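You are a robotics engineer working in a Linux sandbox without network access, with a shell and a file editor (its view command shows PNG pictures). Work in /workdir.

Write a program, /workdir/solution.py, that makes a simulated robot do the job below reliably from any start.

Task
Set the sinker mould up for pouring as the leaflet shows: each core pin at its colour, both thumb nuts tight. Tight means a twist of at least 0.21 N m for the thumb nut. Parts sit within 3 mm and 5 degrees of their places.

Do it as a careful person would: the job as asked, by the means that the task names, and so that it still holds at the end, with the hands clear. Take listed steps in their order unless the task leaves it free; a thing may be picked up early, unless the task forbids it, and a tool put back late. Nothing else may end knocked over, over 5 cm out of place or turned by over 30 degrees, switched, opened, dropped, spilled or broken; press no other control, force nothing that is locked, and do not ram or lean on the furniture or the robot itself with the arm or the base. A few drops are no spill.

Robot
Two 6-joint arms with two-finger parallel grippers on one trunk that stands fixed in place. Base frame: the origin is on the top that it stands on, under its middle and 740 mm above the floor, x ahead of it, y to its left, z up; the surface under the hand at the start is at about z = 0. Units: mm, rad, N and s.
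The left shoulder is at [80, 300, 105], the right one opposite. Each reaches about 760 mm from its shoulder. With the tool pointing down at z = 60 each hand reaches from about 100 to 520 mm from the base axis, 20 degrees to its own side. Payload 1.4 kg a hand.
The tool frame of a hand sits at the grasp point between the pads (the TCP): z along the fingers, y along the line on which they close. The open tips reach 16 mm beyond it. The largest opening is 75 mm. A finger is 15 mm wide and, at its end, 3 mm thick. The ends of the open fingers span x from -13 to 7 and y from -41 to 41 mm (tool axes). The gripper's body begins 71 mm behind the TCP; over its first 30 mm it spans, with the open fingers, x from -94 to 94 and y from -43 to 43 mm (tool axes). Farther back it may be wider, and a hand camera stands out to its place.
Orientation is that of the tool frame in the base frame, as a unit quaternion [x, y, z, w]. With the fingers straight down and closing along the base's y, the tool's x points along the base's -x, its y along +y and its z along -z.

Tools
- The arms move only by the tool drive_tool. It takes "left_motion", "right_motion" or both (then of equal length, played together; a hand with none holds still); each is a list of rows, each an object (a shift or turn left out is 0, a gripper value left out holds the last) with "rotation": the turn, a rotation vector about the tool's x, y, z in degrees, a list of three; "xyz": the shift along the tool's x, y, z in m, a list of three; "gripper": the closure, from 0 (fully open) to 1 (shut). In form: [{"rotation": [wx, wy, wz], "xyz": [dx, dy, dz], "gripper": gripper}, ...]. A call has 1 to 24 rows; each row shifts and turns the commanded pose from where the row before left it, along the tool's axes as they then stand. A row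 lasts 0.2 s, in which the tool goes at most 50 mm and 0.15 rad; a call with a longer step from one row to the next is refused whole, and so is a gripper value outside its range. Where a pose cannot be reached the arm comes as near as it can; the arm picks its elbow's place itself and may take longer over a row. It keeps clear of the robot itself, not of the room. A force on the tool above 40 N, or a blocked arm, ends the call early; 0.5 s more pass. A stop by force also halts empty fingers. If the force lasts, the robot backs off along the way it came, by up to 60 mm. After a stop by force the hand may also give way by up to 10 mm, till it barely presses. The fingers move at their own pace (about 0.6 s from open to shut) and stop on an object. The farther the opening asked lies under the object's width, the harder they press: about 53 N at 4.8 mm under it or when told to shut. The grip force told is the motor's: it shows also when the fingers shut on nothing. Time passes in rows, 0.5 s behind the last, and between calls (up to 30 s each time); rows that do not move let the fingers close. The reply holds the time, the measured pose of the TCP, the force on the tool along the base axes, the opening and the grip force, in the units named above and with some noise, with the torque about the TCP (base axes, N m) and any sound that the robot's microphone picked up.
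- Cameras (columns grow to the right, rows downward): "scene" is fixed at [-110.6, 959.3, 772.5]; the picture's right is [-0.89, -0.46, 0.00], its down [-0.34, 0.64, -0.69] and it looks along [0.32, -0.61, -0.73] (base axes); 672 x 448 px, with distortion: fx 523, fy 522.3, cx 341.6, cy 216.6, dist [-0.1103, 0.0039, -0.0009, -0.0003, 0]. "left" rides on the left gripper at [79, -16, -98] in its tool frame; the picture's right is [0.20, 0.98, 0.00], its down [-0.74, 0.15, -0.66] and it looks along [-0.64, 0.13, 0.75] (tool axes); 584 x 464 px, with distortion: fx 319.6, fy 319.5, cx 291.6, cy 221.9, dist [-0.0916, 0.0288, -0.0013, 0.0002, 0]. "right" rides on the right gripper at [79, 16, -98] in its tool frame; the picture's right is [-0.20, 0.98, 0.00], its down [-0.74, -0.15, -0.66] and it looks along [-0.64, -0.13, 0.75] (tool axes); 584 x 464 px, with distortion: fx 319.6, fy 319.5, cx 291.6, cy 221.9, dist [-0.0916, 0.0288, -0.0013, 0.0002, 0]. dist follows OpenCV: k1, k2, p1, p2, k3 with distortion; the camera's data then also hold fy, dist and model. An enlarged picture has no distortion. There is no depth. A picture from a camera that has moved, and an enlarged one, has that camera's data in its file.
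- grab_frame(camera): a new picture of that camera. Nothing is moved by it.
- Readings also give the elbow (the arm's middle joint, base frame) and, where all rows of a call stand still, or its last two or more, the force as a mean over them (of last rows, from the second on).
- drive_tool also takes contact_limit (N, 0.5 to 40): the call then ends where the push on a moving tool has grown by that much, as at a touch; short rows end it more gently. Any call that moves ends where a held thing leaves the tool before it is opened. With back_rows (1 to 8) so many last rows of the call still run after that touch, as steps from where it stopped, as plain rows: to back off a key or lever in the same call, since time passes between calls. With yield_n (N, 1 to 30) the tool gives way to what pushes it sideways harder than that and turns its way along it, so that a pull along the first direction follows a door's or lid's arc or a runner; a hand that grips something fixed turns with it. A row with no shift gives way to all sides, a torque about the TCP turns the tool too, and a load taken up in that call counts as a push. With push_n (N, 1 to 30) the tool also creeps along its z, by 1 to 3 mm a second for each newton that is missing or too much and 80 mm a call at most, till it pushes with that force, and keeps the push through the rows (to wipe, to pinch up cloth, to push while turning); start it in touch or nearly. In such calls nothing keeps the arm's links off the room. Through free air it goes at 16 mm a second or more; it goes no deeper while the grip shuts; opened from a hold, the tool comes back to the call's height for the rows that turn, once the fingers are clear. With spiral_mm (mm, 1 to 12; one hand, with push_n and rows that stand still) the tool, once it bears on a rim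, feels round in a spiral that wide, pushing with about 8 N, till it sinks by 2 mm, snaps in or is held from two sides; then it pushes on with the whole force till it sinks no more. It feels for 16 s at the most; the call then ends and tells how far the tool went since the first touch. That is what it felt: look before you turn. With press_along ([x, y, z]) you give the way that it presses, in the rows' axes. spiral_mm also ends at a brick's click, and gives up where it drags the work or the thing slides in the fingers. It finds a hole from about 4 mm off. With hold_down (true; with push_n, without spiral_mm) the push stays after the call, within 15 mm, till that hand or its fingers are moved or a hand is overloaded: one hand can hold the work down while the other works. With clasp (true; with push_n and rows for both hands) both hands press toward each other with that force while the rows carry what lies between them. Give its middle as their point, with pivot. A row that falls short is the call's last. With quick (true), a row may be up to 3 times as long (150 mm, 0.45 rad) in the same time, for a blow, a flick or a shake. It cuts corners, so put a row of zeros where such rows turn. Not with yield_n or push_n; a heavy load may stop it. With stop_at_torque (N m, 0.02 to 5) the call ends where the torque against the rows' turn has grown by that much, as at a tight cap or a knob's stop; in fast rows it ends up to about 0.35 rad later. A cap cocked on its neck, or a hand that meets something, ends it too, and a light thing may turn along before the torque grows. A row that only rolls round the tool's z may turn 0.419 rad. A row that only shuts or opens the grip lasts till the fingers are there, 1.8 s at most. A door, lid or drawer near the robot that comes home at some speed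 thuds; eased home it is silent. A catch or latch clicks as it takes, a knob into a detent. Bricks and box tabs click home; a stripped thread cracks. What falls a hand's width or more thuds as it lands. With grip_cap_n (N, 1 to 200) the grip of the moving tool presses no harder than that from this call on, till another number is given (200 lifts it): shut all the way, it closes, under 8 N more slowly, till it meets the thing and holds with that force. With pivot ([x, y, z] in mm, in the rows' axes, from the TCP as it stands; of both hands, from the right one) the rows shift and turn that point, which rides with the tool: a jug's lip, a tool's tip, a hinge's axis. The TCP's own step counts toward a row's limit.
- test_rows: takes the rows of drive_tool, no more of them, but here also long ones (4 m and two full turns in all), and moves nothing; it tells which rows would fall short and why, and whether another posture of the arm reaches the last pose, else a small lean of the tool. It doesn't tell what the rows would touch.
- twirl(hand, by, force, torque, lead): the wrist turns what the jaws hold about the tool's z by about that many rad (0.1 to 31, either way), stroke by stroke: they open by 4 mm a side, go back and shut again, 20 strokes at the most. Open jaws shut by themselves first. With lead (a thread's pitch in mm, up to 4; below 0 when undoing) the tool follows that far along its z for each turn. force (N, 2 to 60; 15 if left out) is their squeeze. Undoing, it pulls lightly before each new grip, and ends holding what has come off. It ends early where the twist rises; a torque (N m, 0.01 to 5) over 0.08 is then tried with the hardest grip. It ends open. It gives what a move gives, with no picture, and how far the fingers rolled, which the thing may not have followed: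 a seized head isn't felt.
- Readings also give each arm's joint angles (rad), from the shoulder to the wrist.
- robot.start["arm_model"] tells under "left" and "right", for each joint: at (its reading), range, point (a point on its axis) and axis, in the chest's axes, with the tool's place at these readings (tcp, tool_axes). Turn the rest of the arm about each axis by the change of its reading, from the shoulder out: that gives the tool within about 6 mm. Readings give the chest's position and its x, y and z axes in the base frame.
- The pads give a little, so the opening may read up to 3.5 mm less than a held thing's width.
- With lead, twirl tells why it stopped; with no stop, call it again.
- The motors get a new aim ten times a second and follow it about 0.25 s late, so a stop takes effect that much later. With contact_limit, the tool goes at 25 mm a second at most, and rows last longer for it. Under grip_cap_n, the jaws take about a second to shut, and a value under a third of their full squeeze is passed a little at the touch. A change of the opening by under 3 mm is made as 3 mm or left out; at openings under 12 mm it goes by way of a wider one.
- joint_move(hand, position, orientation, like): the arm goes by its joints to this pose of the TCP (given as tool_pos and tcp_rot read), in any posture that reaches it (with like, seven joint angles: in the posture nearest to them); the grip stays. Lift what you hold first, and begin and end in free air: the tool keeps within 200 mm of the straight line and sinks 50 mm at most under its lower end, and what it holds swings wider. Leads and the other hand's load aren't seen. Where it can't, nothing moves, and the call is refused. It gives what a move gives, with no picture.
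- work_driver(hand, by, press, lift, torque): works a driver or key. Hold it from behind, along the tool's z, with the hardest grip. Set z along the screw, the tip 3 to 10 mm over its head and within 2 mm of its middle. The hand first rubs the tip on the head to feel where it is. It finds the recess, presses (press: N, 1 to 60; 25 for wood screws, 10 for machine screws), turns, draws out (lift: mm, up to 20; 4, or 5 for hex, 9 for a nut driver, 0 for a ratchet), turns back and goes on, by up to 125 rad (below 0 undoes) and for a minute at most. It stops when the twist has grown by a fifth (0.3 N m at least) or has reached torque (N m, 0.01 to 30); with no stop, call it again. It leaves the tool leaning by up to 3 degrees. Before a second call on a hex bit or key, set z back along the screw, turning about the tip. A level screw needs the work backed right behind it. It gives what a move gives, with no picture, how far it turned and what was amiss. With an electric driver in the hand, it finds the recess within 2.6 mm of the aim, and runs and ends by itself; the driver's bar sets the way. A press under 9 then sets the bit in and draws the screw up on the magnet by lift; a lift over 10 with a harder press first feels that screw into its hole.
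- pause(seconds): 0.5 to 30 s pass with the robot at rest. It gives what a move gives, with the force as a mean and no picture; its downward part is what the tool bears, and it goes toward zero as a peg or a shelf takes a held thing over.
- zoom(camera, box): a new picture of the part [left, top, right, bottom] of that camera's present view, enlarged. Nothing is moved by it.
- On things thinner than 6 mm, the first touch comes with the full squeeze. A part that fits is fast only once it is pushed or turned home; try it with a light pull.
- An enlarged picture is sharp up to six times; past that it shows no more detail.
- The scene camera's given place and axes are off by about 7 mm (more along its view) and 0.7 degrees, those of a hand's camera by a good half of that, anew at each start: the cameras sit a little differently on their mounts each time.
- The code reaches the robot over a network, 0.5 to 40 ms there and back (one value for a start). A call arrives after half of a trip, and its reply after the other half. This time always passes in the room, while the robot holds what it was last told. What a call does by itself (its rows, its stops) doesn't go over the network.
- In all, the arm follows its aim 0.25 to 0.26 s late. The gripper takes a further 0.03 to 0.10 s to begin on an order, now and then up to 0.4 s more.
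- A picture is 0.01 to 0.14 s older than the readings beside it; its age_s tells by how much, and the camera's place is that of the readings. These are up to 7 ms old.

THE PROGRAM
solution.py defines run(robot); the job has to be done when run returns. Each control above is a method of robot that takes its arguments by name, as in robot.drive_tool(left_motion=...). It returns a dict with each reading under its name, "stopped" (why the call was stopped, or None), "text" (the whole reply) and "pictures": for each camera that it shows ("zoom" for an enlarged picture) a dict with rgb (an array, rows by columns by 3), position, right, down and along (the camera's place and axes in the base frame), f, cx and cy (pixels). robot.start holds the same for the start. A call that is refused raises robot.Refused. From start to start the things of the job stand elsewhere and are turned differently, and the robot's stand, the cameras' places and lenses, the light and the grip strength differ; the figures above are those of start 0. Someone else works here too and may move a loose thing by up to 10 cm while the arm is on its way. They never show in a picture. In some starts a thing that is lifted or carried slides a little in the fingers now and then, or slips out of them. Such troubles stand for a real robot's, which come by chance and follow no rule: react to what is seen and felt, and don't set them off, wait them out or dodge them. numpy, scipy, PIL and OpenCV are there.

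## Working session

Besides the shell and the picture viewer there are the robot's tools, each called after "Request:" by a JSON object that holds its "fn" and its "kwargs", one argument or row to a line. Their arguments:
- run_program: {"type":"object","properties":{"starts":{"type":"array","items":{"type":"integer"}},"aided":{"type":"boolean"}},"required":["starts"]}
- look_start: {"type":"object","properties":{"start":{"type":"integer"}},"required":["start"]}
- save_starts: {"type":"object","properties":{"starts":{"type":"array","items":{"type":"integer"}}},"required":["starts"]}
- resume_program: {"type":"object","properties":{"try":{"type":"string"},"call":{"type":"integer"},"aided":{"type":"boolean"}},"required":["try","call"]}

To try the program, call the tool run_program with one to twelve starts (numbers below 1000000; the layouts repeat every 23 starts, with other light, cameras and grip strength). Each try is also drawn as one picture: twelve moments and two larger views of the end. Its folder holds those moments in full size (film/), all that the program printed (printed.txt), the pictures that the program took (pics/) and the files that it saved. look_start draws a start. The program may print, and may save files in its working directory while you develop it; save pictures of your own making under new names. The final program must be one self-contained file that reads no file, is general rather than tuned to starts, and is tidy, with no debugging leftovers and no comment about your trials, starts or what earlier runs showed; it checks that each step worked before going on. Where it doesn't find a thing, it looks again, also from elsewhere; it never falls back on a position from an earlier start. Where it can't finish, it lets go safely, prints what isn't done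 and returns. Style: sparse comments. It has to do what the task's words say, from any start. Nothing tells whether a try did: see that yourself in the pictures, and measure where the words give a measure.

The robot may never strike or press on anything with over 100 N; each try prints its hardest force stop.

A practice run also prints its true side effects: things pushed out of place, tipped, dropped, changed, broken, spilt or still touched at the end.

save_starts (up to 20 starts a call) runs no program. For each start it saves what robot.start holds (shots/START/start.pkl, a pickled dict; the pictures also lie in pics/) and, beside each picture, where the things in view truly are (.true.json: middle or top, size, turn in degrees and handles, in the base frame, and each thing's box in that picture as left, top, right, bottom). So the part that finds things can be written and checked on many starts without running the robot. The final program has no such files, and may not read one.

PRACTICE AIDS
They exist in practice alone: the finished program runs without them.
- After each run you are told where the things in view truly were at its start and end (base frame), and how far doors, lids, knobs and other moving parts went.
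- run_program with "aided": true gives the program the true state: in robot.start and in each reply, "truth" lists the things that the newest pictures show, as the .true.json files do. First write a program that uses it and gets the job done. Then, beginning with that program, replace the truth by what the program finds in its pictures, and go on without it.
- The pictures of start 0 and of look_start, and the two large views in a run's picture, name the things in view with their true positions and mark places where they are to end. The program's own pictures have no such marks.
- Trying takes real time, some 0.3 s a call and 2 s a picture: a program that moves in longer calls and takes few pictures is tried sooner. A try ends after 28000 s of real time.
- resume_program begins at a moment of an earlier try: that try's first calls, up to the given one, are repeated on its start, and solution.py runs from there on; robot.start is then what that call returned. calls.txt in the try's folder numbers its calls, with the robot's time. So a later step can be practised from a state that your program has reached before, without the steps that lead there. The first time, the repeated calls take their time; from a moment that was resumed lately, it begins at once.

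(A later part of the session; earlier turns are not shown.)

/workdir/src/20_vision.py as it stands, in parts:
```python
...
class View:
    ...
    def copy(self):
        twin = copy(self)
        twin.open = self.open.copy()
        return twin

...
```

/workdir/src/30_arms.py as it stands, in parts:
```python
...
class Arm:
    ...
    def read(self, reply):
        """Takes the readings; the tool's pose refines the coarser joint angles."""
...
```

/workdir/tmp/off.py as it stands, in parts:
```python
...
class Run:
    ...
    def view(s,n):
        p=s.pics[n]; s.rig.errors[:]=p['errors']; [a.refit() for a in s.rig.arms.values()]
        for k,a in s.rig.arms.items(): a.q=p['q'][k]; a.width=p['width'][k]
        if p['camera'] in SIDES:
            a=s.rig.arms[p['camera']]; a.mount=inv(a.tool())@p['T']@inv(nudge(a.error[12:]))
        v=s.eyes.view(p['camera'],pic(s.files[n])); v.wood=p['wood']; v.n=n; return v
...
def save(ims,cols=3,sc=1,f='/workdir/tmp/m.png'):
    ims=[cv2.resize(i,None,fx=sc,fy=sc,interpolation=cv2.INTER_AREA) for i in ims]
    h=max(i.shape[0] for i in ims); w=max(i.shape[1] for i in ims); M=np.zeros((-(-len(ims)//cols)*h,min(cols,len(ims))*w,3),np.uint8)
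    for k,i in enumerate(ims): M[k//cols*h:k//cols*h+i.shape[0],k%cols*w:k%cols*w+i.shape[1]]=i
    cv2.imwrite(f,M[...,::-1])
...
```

```bash
cd /workdir && cat tmp/off.py; cat tmp/mont.py; ls runs/022_start43/pics | sed -n 1,400p | grep png | tr '\n' ' ' | cut -c1-3000
```

```text
import glob,json,pickle,sys,time
for f in sorted(glob.glob('/workdir/src/*.py')): exec(compile(open(f).read(),f,'exec'))
np.set_printoptions(precision=2,suppress=True,linewidth=190)
def pic(f):
    p=json.load(open(f[:-4]+'.json')); p['rgb']=cv2.imread(f)[...,::-1].copy(); return p
class Run:
    def __init__(s,d):
        s.d=d; s.L=pickle.load(open(d+'/log.pkl','rb')); s.pics={p['n']:p for p in s.L['pics']}
        fs=sorted(f for f in glob.glob(d+'/pics/*.png') if '/000_' not in f); fs.sort(key=lambda f:int(f.split('/')[-1].split('_')[0]))
        s.files=dict(zip(sorted(s.pics),fs))
        first=next(c[3] for c in s.L['calls'] if 'left_tool_pos' in c[3])
        class R: start=dict(first,pictures={c:pic(f'{d}/pics/000_{c}.png') for c in('scene','left','right')}); Refused=KeyError
        if 'start' in s.L: R.start.update(s.L['start'])
        s.robot=R(); s.rig=Rig(s.robot); s.eyes=Eyes(s.robot,s.rig); s.rig.errors[:]=s.L['errors']; [a.refit() for a in s.rig.arms.values()]; s.rig.first=s.L['first']; s.rig.cov=s.L['cov']
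        s.things=[Thing(n,T,sc,None,p) for n,T,sc,p in s.L['things']]
    def view(s,n):
        p=s.pics[n]; s.rig.errors[:]=p['errors']; [a.refit() for a in s.rig.arms.values()]
        for k,a in s.rig.arms.items(): a.q=p['q'][k]; a.width=p['width'][k]
        if p['camera'] in SIDES:
            a=s.rig.arms[p['camera']]; a.mount=inv(a.tool())@p['T']@inv(nudge(a.error[12:]))
        v=s.eyes.view(p['camera'],pic(s.files[n])); v.wood=p['wood']; v.n=n; return v
    def seeing(s,P,least=0):
        out=[]
        for n,p in s.pics.items():
            j=json.load(open(s.files[n][:-4]+'.json')); c=apply(inv(p['T']),P); uv=c[:2]/c[2]*j['f']+[j['cx'],j['cy']]
            if c[2]>0 and 60<uv[0]<520 and 60<uv[1]<400 and j['f']/c[2]>least: out.append((n,round(j['f']/c[2],1)))
        return out
def draw(v,shape,T,col=(0,255,0),im=None):
    im=v.rgb.copy() if im is None else im
    _,uv,_=v.trace(shape,T)
    for p,sh in zip(uv,v.shows(uv)):
        if abs(p).max()<5000: cv2.circle(im,tuple((p*8).round().astype(int)),8,col if sh else (255,0,255),-1,cv2.LINE_AA,3)
    return im
def save(ims,cols=3,sc=1,f='/workdir/tmp/m.png'):
    ims=[cv2.resize(i,None,fx=sc,fy=sc,interpolation=cv2.INTER_AREA) for i in ims]
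    h=max(i.shape[0] for i in ims); w=max(i.shape[1] for i in ims); M=np.zeros((-(-len(ims)//cols)*h,min(cols,len(ims))*w,3),np.uint8)
    for k,i in enumerate(ims): M[k//cols*h:k//cols*h+i.shape[0],k%cols*w:k%cols*w+i.shape[1]]=i
    cv2.imwrite(f,M[...,::-1])
def joint_log(r,name='left'):
    a=r.rig.arms[name]; T=None; out=[]
    for n,c,k,rep in r.L['calls']:
        if c=='joint_move' and k['hand']==name: T=pose(Rotation.from_quat(k['orientation']).as_matrix(),k['position']); Ts=[T]
        elif c=='drive_tool' and name+'_motion' in k and T is not None:
            Ts=[]
            for w in k[name+'_motion']: T=T@pose(rot(np.radians(w['rotation'])),np.array(w['xyz'])*1000); Ts.append(T)
        else: continue
        a.read(rep); out.append((n,np.array([solve_joints(a.side,inv(a.foot)@t) for t in Ts]),a.q.copy(),rep))
    return out
import re
def examined(d, names, least=0.0, cam=None):
    r=Run(d); out=[]
    for l in open(d+'/log.txt'):
        m=re.match(r'\[(\d+) .*examine (\w+) (\w+)\[(.*?)\] z\[(.*?)\] s(\S+) -> \w+\[(.*?)\] z\[(.*?)\] s(\S+)',l)
        if m and m[3] in names and float(m[9])>=least and (cam is None or m[2] in cam):
            f=lambda s:np.array(s.split(),float)
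            mk=lambda p,z: pose(rot(np.cross(UP,unit(z))),p) if z[2]>.8 else lying(z,p)
            out.append((r,int(m[1]),m[3],mk(f(m[4]),f(m[5])),mk(f(m[7]),f(m[8])),float(m[9])))
    return out
def job_of(d):
    r=Run(d); j=Job(r.robot); L=r.L
    j.rig.errors[:]=L['errors']; [a.refit() for a in j.arms]; j.rig.first=L['first']; j.rig.cov=L['cov']; j.rig.sightings=L['sightings']
    j.world.things=r.things; j.world.height=L['height']; j.world.bare=L['bare']; j.world.surveyed=True
    j.mould=j.world.named('mould')[0]; j.ready=[a for a in j.arms if j.rig.count(a.name)>=7]
    for a in j.arms:
        for c in L['calls'][::-1]:
            if a.name+'_joint angles' in c[3]: a.read(c[3]); break
    return j
import sys,cv2,numpy as np
out=sys.argv[1]; cols=int(sys.argv[2]); sc=float(sys.argv[3]); fs=sys.argv[4:]
ims=[cv2.imread(f) for f in fs]
ims=[cv2.resize(i,None,fx=sc,fy=sc,interpolation=cv2.INTER_AREA if sc<1 else cv2.INTER_CUBIC) for i in ims]
h=max(i.shape[0] for i in ims); w=max(i.shape[1] for i in ims)
rows=(len(ims)+cols-1)//cols
M=np.zeros((rows*h,cols*w,3),np.uint8)
for k,i in enumerate(ims):
    r,c=divmod(k,cols); M[r*h:r*h+i.shape[0],c*w:c*w+i.shape[1]]=i
    p=fs[k].split('/')
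    cv2.putText(M,(p[1][-14:]+' ' if len(p)>2 else '')+p[-1][:-4],(c*w+3,r*h+14),0,0.45,(0,255,255),1,cv2.LINE_AA)
cv2.imwrite(out,M)
000_left.png 000_right.png 000_scene.png 008_scene.png 009_zoom.png 013_left.png 014_zoom.png 015_zoom.png 016_scene.png 022_left.png 023_zoom.png 029_left.png 030_zoom.png 036_left.png 037_zoom.png 041_left.png 042_zoom.png 048_left.png 049_zoom.png 053_left.png 054_zoom.png 057_left.png 058_zoom.png 060_zoom.png 061_zoom.png 062_zoom.png 063_zoom.png 064_zoom.png 065_zoom.png 066_zoom.png 067_zoom.png 068_zoom.png 070_zoom.png 071_zoom.png 072_zoom.png 073_zoom.png 074_zoom.png 075_scene.png 076_zoom.png 077_zoom.png 078_zoom.png 079_zoom.png 080_zoom.png 081_zoom.png 083_zoom.png 084_zoom.png 085_zoom.png 086_zoom.png 087_zoom.png 088_zoom.png 093_left.png 094_zoom.png 096_zoom.png 097_zoom.png 098_zoom.png 099_zoom.png 100_zoom.png 101_zoom.png 102_zoom.png 106_zoom.png 112_zoom.png 115_zoom.png 121_zoom.png 129_zoom.png 130_left.png 133_left.png 137_left.png 152_left.png 153_zoom.png 158_zoom.png 161_zoom.png 167_zoom.png 179_zoom.png 180_left.png 185_left.png 214_left.png 215_zoom.png 222_left.png 223_zoom.png 226_left.png 227_zoom.png 230_left.png 231_zoom.png 234_left.png 235_zoom.png 241_left.png 242_zoom.png 243_zoom.png 244_zoom.png 245_zoom.png 246_zoom.png 247_zoom.png 248_scene.png 249_zoom.png 250_zoom.png 251_zoom.png 252_zoom.png 253_zoom.png 256_left.png 257_zoom.png 258_zoom.png 259_zoom.png 260_zoom.png 261_zoom.png 265_left.png 266_zoom.png 267_zoom.png 268_zoom.png 269_zoom.png 270_zoom.png 271_zoom.png 272_zoom.png 273_zoom.png 274_scene.png 275_zoom.png 276_zoom.png 277_zoom.png 278_zoom.png 279_zoom.png 280_zoom.png 281_zoom.png 282_zoom.png 283_zoom.png 284_zoom.png 285_zoom.png 288_left.png 289_zoom.png 290_zoom.png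 291_zoom.png 292_zoom.png 293_zoom.png 294_zoom.png 295_zoom.png 297_zoom.png 298_zoom.png 299_zoom.png 304_left.png 305_zoom.png 306_zoom.png 307_zoom.png 308_zoom.png 309_zoom.png 310_scene.png 311_zoom.png 312_zoom.png 313_zoom.png 314_zoom.png 315_zoom.png 316_zoom.png 317_zoom.png 318_zoom.png 319_zoom.png 320_zoom.png 321_zoom.png 322_zoom.png 325_left.png 326_zoom.png 327_zoom.png 329_zoom.png 330_zoom.png 331_zoom.png 332_zoom.png 335_left.png 336_zoom.png 337_zoom.png 338_zoom.png 339_zoom.png 340_zoom.png 341_zoom.png 342_zoom.png 343_zoom.png 344_zoom.png 345_zoom.png 349_left.png 350_zoom.png 351_zoom.png 352_zoom.png 353_zoom.png 354_zoom.png 355_scene.png 356_zoom.png 357_zoom.png 358_zoom.png 359_zoom.png 360_zoom.png 363_left.png 364_zoom.png 365_zoom.png 366_zoom.png 367_zoom.png 368_zoom.png 369_zoom.png 370_zoom.png 371_zoom.png 372_zoom.png 373_zoom.png 379_left.png 380_zoom.png 381_zoom.png 382_zoom.png 
```

```bash
cd /workdir && cat src/10_shapes.py
```

```text
# ---------------------------------------------------------------- shapes
# A shape gives, for an eye in its own frame, rows of (point, direction) on the edges it shows.
# The mould's frame: on the table under the block, x from 10 g to 30 g, y away from the marks.

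HOLES = [(-54., 13.), (54., 13.)]
STUDS = [(-72., -6.), (72., -6.)]
GROOVES = [-33., 0., 33.]
PARTING, STUD_TOP = 26., 69.
COLOURS = ('red', 'yellow', 'blue')


def line(a, b, n):
    a, b = np.array(a, float), np.array(b, float)
    along = (np.arange(n)[:, None] + 1) / (n + 1)
    return np.hstack([a + along * (b - a), np.tile(unit(b - a), (n, 1))])


def ring(r, z, n, at=(0, 0)):
    a = np.arange(n) * 2 * np.pi / n
    c, s = np.cos(a), np.sin(a)
    return np.column_stack([at[0] + r * c, at[1] + r * s, z + 0 * a, -s, c, 0 * a])


def frame(x0, x1, y0, y1, z, gap):
    corners = np.array([(x0, y0, z), (x1, y0, z), (x1, y1, z), (x0, y1, z), (x0, y0, z)])
    return np.vstack([line(a, b, max(2, int(norm(b - a) / gap)))
                      for a, b in zip(corners, corners[1:])])


def faces_eye(E, eye):
    return (eye[0] - E[:, 0]) * E[:, 4] > (eye[1] - E[:, 1]) * E[:, 3]


def flanks(r, z0, z1, n, eye, at=(0, 0)):
    to_eye = eye[:2] - at
    half = np.arccos(min(1., r / max(norm(to_eye), 1e-6)))
    spots = [at + r * np.array([np.cos(a), np.sin(a)])
             for a in (heading(to_eye) - half, heading(to_eye) + half)]
    return np.vstack([line((*p, z0), (*p, z1), n) for p in spots])


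def slab(outline, z_low, eye):
    """The silhouette of an upright prism, from the outline of its top."""
    E = outline.copy()
    E[faces_eye(E, eye), 2] = z_low
    return E


def not_behind(E, eye, boxes):
    ray = eye - E[:, :3] + 1e-9
    shown = np.ones(len(E), bool)
    for low, high in boxes:
        a, b = (np.add(low, 0.4) - E[:, :3]) / ray, (np.add(high, -0.4) - E[:, :3]) / ray
        enter, leave = np.minimum(a, b).max(1), np.maximum(a, b).min(1)
        shown &= (leave < enter) | (leave < 0)
    return E[shown]


def turned(profile, rims, bore=0., n=36):
    """The shape of a round part, from its (radius, z) profile and the corners that show."""
    r, z = np.array(profile, float).T
    rings = [ring(r[i], z[i], n if r[i] > 3 else 10) for i in rims] + ([ring(bore, z[-1], n)] if bore else [])
    walls = [i for i in range(len(r) - 1) if r[i] == r[i + 1]]
    steps = np.array([0.4, 1, 2, 4, 7, 11, 16])[:, None, None]

    def shape(eye):
        E = np.vstack(rings + [flanks(r[i], z[i], z[i + 1], int((z[i + 1] - z[i]) ** 0.75), eye)
                               for i in walls])
        way = E[:, :3] + steps * unit(eye - E[:, :3])
        inside = norm(way[..., :2]) < np.interp(way[..., 2], z, r, 0, 0) - 0.03
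        return E[~inside.any(0)]
    return shape


PLATE = frame(-99.8, 99.8, -74.8, 34.9, 7.1, 5)
MARKS = np.vstack([frame(x - 9.05, x + 9.05, -73.45, -65.35, 8.35, 2.6) for x in GROOVES])
BOLTS = np.vstack([ring(5.25, 12.8, 10, (x, -60)) for x in (-88, 88)])
RAIL = frame(-49.8, 49.8, -55.9, -40.3, 18.7, 7)
BLOCK = np.vstack([frame(-86, 86, -27.05, 27.05, PARTING, 4)]
                  + [ring(5.15, PARTING, 16, at) for at in HOLES])
TOP_RIM = frame(-86, 86, -27, 27, 8, 4)
TOP_HOLES = np.vstack([ring(5.5, 8, 20, at) for at in HOLES] + [ring(4.8, 8, 20, at) for at in STUDS])
TOP_FACE = np.vstack([TOP_RIM, TOP_HOLES] + [ring(7., 8, 14, (x, 0)) for x in GROOVES])
PIN_BOARD = frame(-109.7, 109.7, -56.7, 56.7, 7.5, 6)
RACKS = np.vstack([frame(60, 96, -44, 44, 20, 5)] + [ring(5.5, 20, 30, (78, y)) for y in (-22, 22)]
                  + [frame(-22.5, -12.5, y - 12.5, y + 12.5, 13, 4) for y in (-44, 0, 44)])
PEG_BOARD = frame(-112.2, 112.2, -39.7, 39.7, 9.5, 5)


def stud_edges(at, z_low, eye):
    crown = ring(3.9, STUD_TOP - 1, 20, at)
    return np.vstack([flanks(3.9, z_low, STUD_TOP - 2, 10, eye, at), crown[~faces_eye(crown, eye)]])


def open_mould(eye):
    E = [slab(PLATE, 1.1, eye), MARKS, BOLTS, RAIL, BLOCK] + [stud_edges(s, 28, eye) for s in STUDS]
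    return not_behind(np.vstack(E), eye, [((-86, -27, 8), (86, 27, 26)),
                                          ((-49, -55, 8), (49, -41, 18.5))])


def shut_mould(eye):
    E = [slab(PLATE, 1.1, eye), MARKS, BOLTS, TOP_FACE + (0, 0, 34, 0, 0, 0)]
    E += [stud_edges(s, 44, eye) for s in STUDS]
    return not_behind(np.vstack(E), eye, [((-86, -27, 8), (86, 27, 42))]
                      + [((x - 7, -63, 19), (x + 7, -27, 33)) for x in GROOVES])


dowel_head = turned([(5, 0), (5, 12.7), (3.8, 14)], (1, 2), n=24)


def pin_board(eye):
    return np.vstack([slab(PIN_BOARD, 0.5, eye), RACKS])


def peg_board(eye):
    """The board of the float kit beside the mould, with its stem, belly and antenna."""
    return np.vstack([slab(PEG_BOARD, 0.5, eye), flanks(2.5, 45, 160, 18, eye, (-82, 0)),
                      ring(22.7, 58, 24, (-2, 0)), flanks(5, 12, 55, 8, eye, (78, 0))])


def solid(x0, x1, y0, y1, z0, z1, corner=0.):
    """An upright box with rounded corners: centre, half sizes, corner radius."""
    low, high = np.array([x0, y0, z0], float), np.array([x1, y1, z1], float)
    return np.r_[(low + high) / 2, (high - low) / 2, corner]


def post(r, z0, z1, at=(0, 0)):
    return solid(at[0] - r, at[0] + r, at[1] - r, at[1] + r, z0, z1, r)


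@dataclass(frozen=True)
class Grasp:
    width: float
    pinch: tuple         # the point of the tool at which the part is pinched
    along: float = 0.    # where that is on the part's z
    tilt: float = 0.
    turn: float = 0.
    play: float = 18.    # how much wider than the part the fingers come
    toll: float = 0.
    aside: bool = False  # whether it only serves to put the part down better

    @property
    def hold(self):
        """The part's pose in the tool frame."""
        return pose(DOWN @ ry(self.tilt) @ rz(self.turn), self.pinch) @ shift(0, 0, -self.along)

    @property
    def opening(self):
        return min(self.width + self.play, OPEN)


@dataclass
class Kind:
    shape: object
    solids: list
    count: int = 1
    outline: np.ndarray = None  # edges of its top face
    skin: np.ndarray = None     # points that show its colour
    tint: str = None
    tell: object = None         # the shape of what tells it from its likes
    plain: float = 0.45         # the least score of a sighting that counts
    rest: float = 0.            # height of its origin over what it rests on
    grasp: Grasp = None
    weight: float = 0.
    catches: tuple = ()         # the heights over its place at which it may catch


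KINDS = {
    'mould': Kind(open_mould,
                  [solid(-100, 100, -75, 35, 0, 8), solid(-86, 86, -27, 27, 0, PARTING),
                   solid(-50, 50, -56, -40, 0, 19.5)] + [post(4, 0, STUD_TOP, at) for at in STUDS]
                  + [post(6, 0, 13, (x, -60)) for x in (-88, 88)],
                  outline=np.vstack([PLATE, MARKS]), skin=RAIL[:, :3], tint='grey'),
    'pin board': Kind(pin_board,
                      [solid(-110, 110, -57, 57, 0, 8), solid(60, 96, -44, 44, 0, 20)]
                      + [solid(-23, -12, y - 13, y + 13, 0, 13) for y in (-44, 0, 44)],
                      outline=PIN_BOARD, skin=frame(-90, 90, -40, 40, 8, 15)[:, :3], tint='dark wood',
                      plain=0.6),
    'peg board': Kind(peg_board,
                      [solid(-113, 113, -40, 40, 0, 10), solid(-100, -64, -18, 18, 0, 34),
                       post(12, 0, 165, (-82, 0)), post(26, 0, 60, (-2, 0)), post(10, 0, 68, (78, 0))],
                      outline=PEG_BOARD, skin=frame(-100, 100, -30, 30, 10, 15)[:, :3], tint='dark wood',
                      plain=0.6),
    'stand': Kind(None, [post(51, 0, 45)]),
    'foot': Kind(None, [solid(-36, 36, -100, 100, 0, 4), post(36, 0, 140)]),
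    'top': Kind(lambda eye: TOP_FACE, [solid(-86, 86, -27, 27, -8, 8)], outline=TOP_FACE,
                skin=frame(-80, 80, -22, 22, 8, 15)[:, :3], tint='grey', tell=lambda eye: TOP_HOLES,
                plain=0.55, rest=8, grasp=Grasp(54, (0, 0, TIP + 1)), weight=3.8, catches=(43, 26, 15)),
    'dowel': Kind(turned([(3.8, -14), (5, -12.7), (5, 12.7), (3.8, 14)], (0, 1, 2, 3), n=24),
                  [post(5, -14, 14)], 2, ring(4.6, 13.5, 24), ring(2, 14, 6)[:, :3], 'grey',
                  rest=14, grasp=Grasp(10, (0, 0, TIP - 5), 9), catches=(13,)),
    'spacer': Kind(turned([(9.35, -5), (9.95, -4.3), (9.95, 4.3), (9.35, 5)], (1, 2), bore=4.46),
                   [post(10, -5, 5)], 2, np.vstack([ring(9.8, 5, 36), ring(4.46, 5, 20)]),
                   ring(7, 5, 12)[:, :3], 'grey', lambda eye: ring(4.46, 5, 24),
                   rest=5, grasp=Grasp(20, (0, 0, TIP - 2.5)), catches=(27, 10)),
    'nut': Kind(turned([(9, -7.5), (9.01, -1.71), (15.15, -1.7), (15.15, 6.4), (14, 7.5)],
                       (0, 2, 3), bore=4.3),
                [post(15.5, -7.5, 7.5)], 2, np.vstack([ring(15, 7.5, 40), ring(4.3, 7.5, 24)]),
                ring(9, 7.5, 12)[:, :3], 'yellow', lambda eye: ring(4.3, 7.5, 24),
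                rest=7.5, grasp=Grasp(30.5, (0, 0, TIP - 6), 2.5), catches=(17,)),
}
KINDS.update({colour: Kind(
    turned([(5, -17), (7, -15), (7, 15), (5, 17), (shaft, 17.01), (shaft, 76)], (0, 1, 2, 3, 5), n=30),
    [post(6.5, -17, 17), post(1.8, 17, 77)], skin=np.vstack([ring(5, z, 8) for z in (-12, -4, 4, 12)])[:, :3],
    tint=colour, tell=partial(flanks, shaft, 22, 75, 25),
    rest=6.5, grasp=Grasp(13, (0, 0, TIP - 4), tilt=np.pi / 2), catches=(2,))
    for colour, shaft in zip(COLOURS, (1., 1.4, 1.8))})
BOARDS = ('peg board', 'pin board')
ROUND = ('dowel', 'spacer', 'nut')
PARTS = ('dowel', *COLOURS, 'top', 'spacer', 'nut')


@dataclass(eq=False)
class Thing:
    name: str
    T: np.ndarray
    score: float = 0.
    cov: np.ndarray = None
    placed: bool = False
    misses: int = 0

    @property
    def kind(self):
        return KINDS[self.name]

    @property
    def at(self):
        return self.T[:3, 3]

    @property
    def upright(self):
        return abs(self.T[2, 2]) > 0.8

    @property
    def plain(self):
        return self.score > self.kind.plain + 0.08 * (self.name == 'dowel' and not self.upright)

    @property
    def span(self):
        return apply(self.T, np.vstack([hull(box) for box in self.kind.solids]))


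def hull(box):
    """Points that span a solid."""
    if box[6]:
        return np.vstack([ring(box[6], box[2] + z, 12, box[:2])[:, :3] for z in (-box[5], box[5])])
    return box[:3] + box[3:6] * list(product((-1, 1), repeat=3))


def beads(a, b, n, r):
    return np.column_stack([np.linspace(a, b, n), np.full(n, r)])


def rods(*parts):
    return np.vstack([beads(a, b, int(norm(np.subtract(b, a)) / 22) + 2, r) for a, b, r in parts])


def carry(T, balls):
    return np.column_stack([apply(T, balls[:, :3]), balls[:, 3]])


def balls_of(kind):
    """Balls (centre, radius) that roughly fill a kind of thing."""
    balls = []
    for box in kind.solids:
        r = box[3:6].min()
        ticks = [np.linspace(r - half, half - r, 2 * int(np.ceil((half - r) / 12)) + 1) for half in box[3:6]]
        balls += [(*box[:3] + p, r) for p in product(*ticks) if not box[6] or norm(p[:2]) < box[6] - r + 0.1]
    return np.array(balls)


# A finger, from its tip back: z, the x of its slanted edge, thickness.
FINGER = np.array([(TIP, -4, 3), (-14, -30, 7), (-35, -50, 14), (-47, -70, 19), (-55, -95, 22),
                   (-75, -95, 22)])


def finger_slice(z, side, width, n=2):
    back, thick = (np.interp(-z, -FINGER[:, 0], FINGER[:, i]) for i in (1, 2))
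    return [(x, side * (width / 2 + y), z) for x in np.linspace(back, 7, n) for y in (0, thick)]


def hand_bodies(width, own_view):
    """Convex bodies that make up the hand, in the tool frame."""
    bodies = [finger_slice(a, side, width) + finger_slice(b, side, width)
              for a, b in zip(FINGER[:, 0], FINGER[1:, 0]) for side in (-1, 1)]
    bodies.append(hull(solid(-96, 10, -48, 48, -103, -71)))
    return bodies if own_view else bodies + [hull(solid(-80, 110, -40, 40, -190, -90))]


@cache
def hand_balls(width):
    balls = [(*p, r) for back, n, r in ((0, 4, 0), (4, 3, 0), (9, 3, 0), (15, 4, 1), (23, 5, 2),
                                        (33, 6, 3), (45, 6, 4), (58, 6, 5), (68, 7, 6), (83, 4, 6))
             for side in (-1, 1) for p in finger_slice(TIP - back, side, width, n)]
    balls += [(x, y, -85, 16) for x in (-80, -44, -5) for y in (-32, 0, 32)]
    balls += [(-44, 0, z, 36) for z in (-115, -145, -175)] + [(x, 0, -124, 16) for x in (10, 35, 60)]
    return np.array(balls + [(88, y, -111, 18) for y in (-18, 18)], float)


ROUGH_HAND = np.array([(0, 0, -15, 35), (-45, 0, -75, 62), (-44, 0, -150, 42), (30, 0, -115, 35),
                       (85, 0, -111, 36)], float)
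LINK_BALLS = {1: beads((0, 0, 0), (0, 0, UPPER_ARM), 8, 44),
              2: np.vstack([(0, 0, 0, 48), (-40, 0, 20, 48), beads((-60, 0, 40), FOREARM, 7, 38)]),
              3: np.array([(-25, 0, 30, 36), (-58, 0, WRIST, 40)], float)}
POLE = np.vstack([(0, 0, 50, 45), beads((-5, 0, 85), (-140, 0, 510), 16, 26)])
FOLDED = np.array([0, -0.45, 1.6, 1.4, np.pi / 2, 0])


def arm_balls(frames):
    return np.vstack([carry(frames[link], balls) for link, balls in LINK_BALLS.items()])


# The controller keeps the hand off the pole and off each arm's foot, shoulder and upper arm.
GUARDED = [rods(((0, 0, 24), (-57, 0, 91), 50), ((5, 0, 75), (-88, 0, 294), 22)),
           rods(((0, -68, 29), (0, 68, 29), 42)), rods(((6, -8, -14), (13, 2, -8), 49)),
           rods(((5, 0, 18), (-20, 0, 198), 38))]


@cache
def guarded_hand(side, width):
    camera = rods(((88, -29, -110), (97, -16, -117), 11), ((2, -4, -127), (84, -14, -102), 13))
    body = rods(((-28, 6, -104), (-86, 0, -186), 42), ((-22, -24, -87), (-26, 24, -62), 25),
                ((-84, -25, -77), (-89, 31, -83), 20))
    finger = rods(((3, 2, 5), (3, 25, -66), 11), ((-19, -6, -20), (-77, 13, -68), 25)) + (0, width / 2, 0, 0)
    return np.vstack([camera * (1, side, 1, 1), body, finger, finger * (1, -1, 1, 1)])
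```

```bash
cd /workdir && cat src/20_vision.py
```

```text
# ---------------------------------------------------------------- pictures

OPPONENT = np.array([[.58, 1.1, .6], [.58, -1.1, .6], [.58, 0, -1.2]], np.float32)


def camera_pose(picture):
    axes = np.column_stack([picture['right'], picture['down'], picture['along']])
    return pose(Rotation.from_matrix(axes).as_matrix(), picture['position'])


def sample(image, uv):
    uv = np.clip(uv, -9999, 9999).astype(np.float32)
    if uv.ndim == 2:
        return sample(image, uv[None])[0]
    return cv2.remap(image, uv, None, cv2.INTER_LINEAR, borderMode=cv2.BORDER_REPLICATE)


def shades(rgb):
    """Log redness, blueness and brightness."""
    r, g, b = np.moveaxis(np.log(np.asarray(rgb, np.float32) + 8), -1, 0)
    return np.stack([r - g, b - (r + g) / 2, (r + g + b) / 3], -1)


def has_tint(shade, tint):
    """Tests shades that are taken relative to the table's wood."""
    red, blue, bright = np.moveaxis(shade, -1, 0)
    return {'red': (red > 0.42) & (blue > -0.3),
            'yellow': (blue < -0.25) & (red > -0.22) & (red < 0.3),
            'blue': (blue > 0.8) & (red < -0.4),
            'grey': (blue > 0.13) & (red < 0.02),
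            'brown': (blue < 0.13) & (blue > -0.25) & (red > -0.12) & (red < 0.35),
            'dark wood': (abs(blue) < 0.2) & (red > 0.02) & (red < 0.35) & (bright < -0.08),
            'wood': (abs(blue) < 0.13) & (abs(red) < 0.1)}[tint]


def edge_field(image, mask, blur):
    """Edge directions as doubled angles, of length near 1 on clear edges."""
    image = cv2.GaussianBlur(image, (0, 0), blur)
    gx, gy = cv2.Sobel(image, -1, 1, 0, scale=0.125), cv2.Sobel(image, -1, 0, 1, scale=0.125)
    xx, yy, xy = (np.einsum('ijk,ijk->ij', a, b) for a, b in ((gx, gx), (gy, gy), (gx, gy)))
    floor = 9 * np.median((xx + yy)[mask]) + 1 / blur ** 2 if mask.any() else 1.
    return (np.dstack([xx - yy, 2 * xy]) * (mask / (xx + yy + floor))[..., None]).astype(np.float32)


def doubled(n):
    return np.column_stack([n[:, 0] ** 2 - n[:, 1] ** 2, 2 * n[:, 0] * n[:, 1]])


class View:
    """A picture, with the pose of its camera and a mask of what the robot leaves open."""

    def __init__(self, picture, T, camera='scene', q=None):
        self.rgb, self.T, self.camera, self.q = picture['rgb'], T, camera, q
        self.size = np.array(self.rgb.shape[1::-1])
        self.f = np.array([picture['f'], picture.get('fy', picture['f'])])
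        self.centre = np.array([picture['cx'], picture['cy']])
        self.dist = np.array(picture.get('dist', np.zeros(5)), float)
        self.wood = np.zeros(3)
        self.open = np.ones(self.rgb.shape[:2], np.uint8)
        self.image = cv2.GaussianBlur(self.rgb.astype(np.float32), (0, 0), 0.7) @ OPPONENT
        self.grain = float(np.median(norm(self.image[::3, 2:] - self.image[::3, :-2]))) / 2

    @property
    def eye(self):
        return self.T[:3, 3]

    def project(self, points):
        P = (np.asarray(points, float) - self.eye) @ self.T[:3, :3]
        depth = np.maximum(P[..., 2], 1.)
        x, y = P[..., 0] / depth, P[..., 1] / depth
        k1, k2, p1, p2, k3 = self.dist
        r = np.minimum(x * x + y * y, 2.)
        gain = 1 + r * (k1 + r * (k2 + r * k3)) + np.clip(2 * (p1 * y + p2 * x), -0.01, 0.01)
        return np.stack([x * gain + p2 * r, y * gain + p1 * r], -1) * self.f + self.centre

    def ray(self, uv):
        K = np.array([[self.f[0], 0, self.centre[0]], [0, self.f[1], self.centre[1]], [0, 0, 1]])
        flat = cv2.undistortPoints(np.array(uv, float).reshape(1, 1, 2), K, self.dist)
        return self.T[:3, :3] @ unit(np.append(flat, 1))

    def at_height(self, uv, z):
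        ray = self.ray(uv)
        return self.eye + ray * (z - self.eye[2]) / min(ray[2], -0.02)

    def scale(self, points):
        """Pixels to the mm at these points."""
        return self.f[0] / np.maximum((points - self.eye) @ self.T[:3, 2], 1.)

    def shows(self, uv, border=3):
        shown = np.all((uv > border) & (uv < self.size - 1 - border), -1)
        u, v = uv[shown].astype(int).T
        shown[shown] = self.open[v, u] > 0
        return shown

    def steep(self, points, least=0.42):
        return unit(self.eye - points)[..., 2] > least

    def sees(self, points):
        return self.shows(self.project(points), 12) & self.steep(points)

    def copy(self):
        twin = copy(self)
        twin.open = self.open.copy()
        return twin

    def paint(self, mask, points, margin, value):
        """Fills in the convex body that these points span."""
        points = points[(points - self.eye) @ self.T[:3, 2] > 10]
        if len(points) > 1:
            outline = cv2.convexHull(np.clip(self.project(points), -2e4, 2e4).astype(np.int32))
            cv2.fillConvexPoly(mask, outline, value)
            rim = int(2 * margin * np.median(self.scale(points)))
            cv2.polylines(mask, [outline], True, value, int(np.clip(rim, 1, 600)))

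    def hide(self, points, margin):
        self.paint(self.open, points, margin, 0)

    def shade_map(self):
        return shades(cv2.GaussianBlur(self.rgb, (0, 0), 1.2)) - self.wood.astype(np.float32)

    def shade(self, points):
        uv = self.project(points)
        shown = self.shows(uv)
        return shades(np.median(sample(self.rgb, uv[shown] if shown.any() else uv), 0)) - self.wood

    def blobs(self, tint, z, smallest, largest):
        """Centre and long axis, at height z, of each patch of that tint and area."""
        mask = has_tint(self.shade_map(), tint)
        n, labels, stats, centres = cv2.connectedComponentsWithStats(mask * self.open)
        for i in range(1, n):
            if stats[i, 4] < 12:
                continue
            centre = self.at_height(centres[i], z)
            if smallest < stats[i, 4] / self.scale(centre) ** 2 < largest:
                spread = np.cov(np.nonzero(labels == i)[::-1])
                yield centre, self.at_height(centres[i] + np.linalg.eigh(spread)[1][:, 1], z) - centre

    def trace(self, shape, T):
        """Points on the edges of a shape, with their pixels and the normals there."""
        E = shape(apply(inv(T), self.eye))
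        uv = self.project(apply(T, E[:, :3]))
        along = unit(self.project(apply(T, E[:, :3] + 0.1 * E[:, 3:])) - uv)
        return E[:, :3], uv, along[:, ::-1] * (1, -1)

    def edges_near(self, uv, normal, reach):
        """Offsets and strengths (0 to 1) of the edges that cross each normal."""
        steps = np.arange(-np.ceil(reach) - 2, np.ceil(reach) + 2.1, 0.5)
        spots = uv[:, None] + steps[:, None] * normal[:, None]
        along = (normal[:, ::-1] * (1, -1))[:, None]
        profile = sum(sample(self.image, spots + k * along) for k in (-1.6, 0, 1.6)) / 3
        slope = norm(profile[:, 4:] - profile[:, :-4]) / 2
        a, b, c = slope[:, :-2], slope[:, 1:-1], slope[:, 2:]
        peak = (b >= a) & (b > c)
        offset = steps[3:-3] + peak * 0.25 * (a - c) / np.minimum(a - 2 * b + c, -1e-6)
        return offset, peak * b * b / (b * b + (1.6 * self.grain + 0.6) ** 2)


def fit(view, shape, T, expected, doubt, reach):
    """Draws a shape onto the picture's edges. Gives its pose, a score and its covariance."""
    prior = np.linalg.inv(doubt)
    scale = view.scale(T[:3, 3])
    sharp = max(0.6, 0.13 * scale)
    for span in np.geomspace(max(reach, 3 * sharp), 3 * sharp, 3):
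        points, uv, normal = view.trace(shape, T)
        shown = view.shows(uv)
        if shown.sum() < 12:
            return expected, 0., doubt
        points, uv, normal = points[shown], uv[shown], normal[shown]
        offsets, strengths = view.edges_near(uv, normal, span)
        P = apply(T, points)
        slide = np.column_stack([((view.project(P + d) - uv) * normal).sum(1) * 100
                                 for d in np.eye(3) * 0.01])
        J = np.hstack([slide, np.cross(P - T[:3, 3], slide)])
        rows, start, step = np.arange(len(uv)), T, np.zeros(6)
        for width in np.geomspace(span / 1.5, span / 3, 3):
            gaps = offsets - (J @ step)[:, None]
            weights = strengths * np.exp(-0.5 * (gaps / width) ** 2)
            best = weights.argmax(1)
            weighted = J.T * weights[rows, best] / sharp ** 2
            cov = np.linalg.inv(weighted @ J + prior)
            step += cov @ (weighted @ gaps[rows, best] - prior @ between(expected, T))
            T = moved(start, step)
    return T, weights[rows, best].sum() / max(len(rows), 0.4 * len(shown)), cov


def clarity(view, shape, T):
    """How well the picture's edges bear out what it shows of a shape."""
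    _, uv, normal = view.trace(shape, T)
    shown = view.shows(uv)
    if shown.sum() < 6:
        return 0.3
    sharp = max(0.9, 0.25 * view.scale(T[:3, 3]))
    offsets, strengths = view.edges_near(uv[shown], normal[shown], 2 * sharp)
    return (strengths * np.exp(-0.5 * (offsets / sharp) ** 2)).max(1).mean()


def spread(level, height, tilt, turn):
    return np.diag(np.square([level, level, height, tilt, tilt, turn]))


def locate(view, name, T, doubt, reach, turns=(0.,), shape=None):
    """Finds a thing within reach of the pose T."""
    shape, tell = shape or KINDS[name].shape, KINDS[name].tell
    scale = view.scale(T[:3, 3])
    step = max(1., reach * scale / 22, 0.3 * scale)
    field = edge_field(view.image, view.open > 0, max(1., 0.6 * step))
    ticks = np.arange(0, reach * scale + step, step)
    shifts = np.array(list(product(np.r_[-ticks[:0:-1], ticks], repeat=2)), np.float32)
    middle = view.project(T[:3, 3])
    guesses = []
    for turn in turns:
        guess = moved(T, (0, 0, 0, 0, 0, turn))
        _, uv, normal = view.trace(shape, guess)
        spots = np.clip(uv, -9999, 9999).astype(np.float32)[:, None] + shifts
        match = np.einsum('ijk,ik->j', cv2.remap(field, spots, None, cv2.INTER_NEAREST),
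                          doubled(normal))
        for _ in range(3):
            i = match.argmax()
            swing = rot(np.cross(view.ray(middle), view.ray(middle + shifts[i])))
            guesses.append((match[i], pose(swing, view.eye - swing @ view.eye) @ guess))
            match[norm(shifts - shifts[i]) < 2.5 * step] = -np.inf
    guesses.sort(key=lambda g: -g[0])
    fits = [Thing(name, *fit(view, shape, g, T, doubt, 3 * step)) for _, g in guesses[:5]]
    for thing in fits if tell else ():
        thing.score = np.sqrt(thing.score * clarity(view, tell, thing.T))
    return max(fits, key=lambda thing: thing.score)


def outlines(view, name, area, cell, turns, least):
    """Poses at which the top face of a kind of thing matches the picture, best first."""
    kind = KINDS[name]
    z = kind.rest + kind.outline[:, 2].mean()
    shown = area[view.shows(view.project(area + z * UP), 0)]
    if len(shown) < 4:
        return []
    low, high = shown.min(0) - 30, shown.max(0) + 30
    x, y = np.meshgrid(np.arange(low[0], high[0], cell), np.arange(low[1], high[1], cell))
    uv = view.project(np.dstack([x, y, z + 0 * x]))
    smooth = cv2.GaussianBlur(view.image, (0, 0), max(0.3, 0.4 * cell * np.median(view.scale(shown))))
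    field = edge_field(sample(smooth, uv), view.shows(uv), 1.)
    half = int(norm(kind.outline[:, :2]).max() / cell) + 2
    scores = []
    for turn in turns:
        u, v, _ = np.round(kind.outline[:, :3] @ rz(turn).T / cell + half).astype(int).T
        kernel = np.zeros((2 * half + 1, 2 * half + 1, 2), np.float32)
        np.add.at(kernel, (v, u), -doubled(kind.outline[:, 3:] @ rz(turn).T) / len(u))
        scores.append(sum(cv2.filter2D(field[..., i], -1, kernel[..., i],
                                       borderType=cv2.BORDER_CONSTANT) for i in (0, 1)))
    best, which = np.max(scores, 0), np.argmax(scores, 0)
    peaks = np.argwhere((best > least) & (best == ndimage.maximum_filter(best, 9)))
    return [pose(rz(turns[which[i, j]]), (x[i, j], y[i, j], kind.rest))
            for i, j in sorted(peaks, key=lambda p: -best[p[0], p[1]])[:150]]


def looks_right(view, name, T):
    kind = KINDS[name]
    on_side = name == 'dowel' and abs(T[2, 2]) < 0.5
    skin = line((-5, 0, -12), (-5, 0, 12), 6)[:, :3] if on_side else kind.skin
    return bool(has_tint(view.shade(apply(T, skin)), kind.tint))


def on_table(view, name, T):
    """Whether wood shows round a thing, unlike round the drawings on a leaflet."""
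    reach = KINDS[name].solids[0][3:6].max() + 15
    uv = view.project(ring(reach, 0, 40, T[:2, 3])[:, :3])
    wood = has_tint(shades(sample(view.rgb, uv)) - view.wood, 'brown')[view.shows(uv)]
    return wood.sum() > 0.3 * len(wood)


def find_large(view, name, area):
    """The best match for a board, the mould or its top half; or None."""
    whole = 2 * np.pi if name == 'mould' else np.pi
    guesses = [T for T in outlines(view, name, area, 3., np.arange(0, whole, 0.05), 0.15)
               if looks_right(view, name, T) and on_table(view, name, T)][:7]
    if name != 'mould':
        guesses += [T @ pose(rz(np.pi)) for T in guesses]
    found = [locate(view, name, T, spread(20, 3, 0.015, 0.1), 8, (-0.03, 0, 0.03)) for T in guesses]
    return max(found, key=lambda thing: thing.score, default=None)


def find_small(view, area):
    """Dowels, core pins, spacers and nuts."""
    found = []
    for name in ROUND:
        found += [locate(view, name, T, spread(10, 0.5, 0.01, 0.01), 2)
                  for T in outlines(view, name, area, 0.8, [0.], 0.35)[:12] if looks_right(view, name, T)]
    for colour in COLOURS:
        for centre, axis in view.blobs(colour, 6.5, 150, 900):
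            found += [locate(view, colour, lying(way * unit(axis) + slope * UP, centre),
                             spread(10, 1, 0.04, 0.3), 5, np.arange(-0.4, 0.41, 0.04))
                      for way in (-1, 1) for slope in (0, 0.14)]
    for centre, axis in view.blobs('grey', 8, 50, 450):
        seen = locate(view, 'dowel', lying(axis, centre - 3 * UP), spread(10, 0.5, 0.01, 0.3),
                      8, np.arange(-0.6, 0.61, 0.12))
        if seen.plain and view.shows(view.project(seen.span)).mean() > 0.8:
            found.append(seen)
    return [thing for thing in found if looks_right(view, thing.name, thing.T)]
```

```bash
cd /workdir && cat > tmp/t.py <<'EOF'
exec(open('/workdir/tmp/off.py').read())
r=Run('runs/022_start43')
ns=[n for n in sorted(r.pics) if 135<n<215]
print(ns)
ims=[]
for n in [140,145,156,157,162,187,188,195,214]:
    im=r.view(n).rgb.copy(); cv2.putText(im,str(n),(5,20),0,0.7,(255,255,0),2); ims.append(im)
save(ims,3,0.9)
EOF
python tmp/t.py
```

```text
[137, 140, 145, 156, 157, 162, 187, 188, 194, 195, 198, 199, 202, 203, 206, 207, 212, 213, 214]
```

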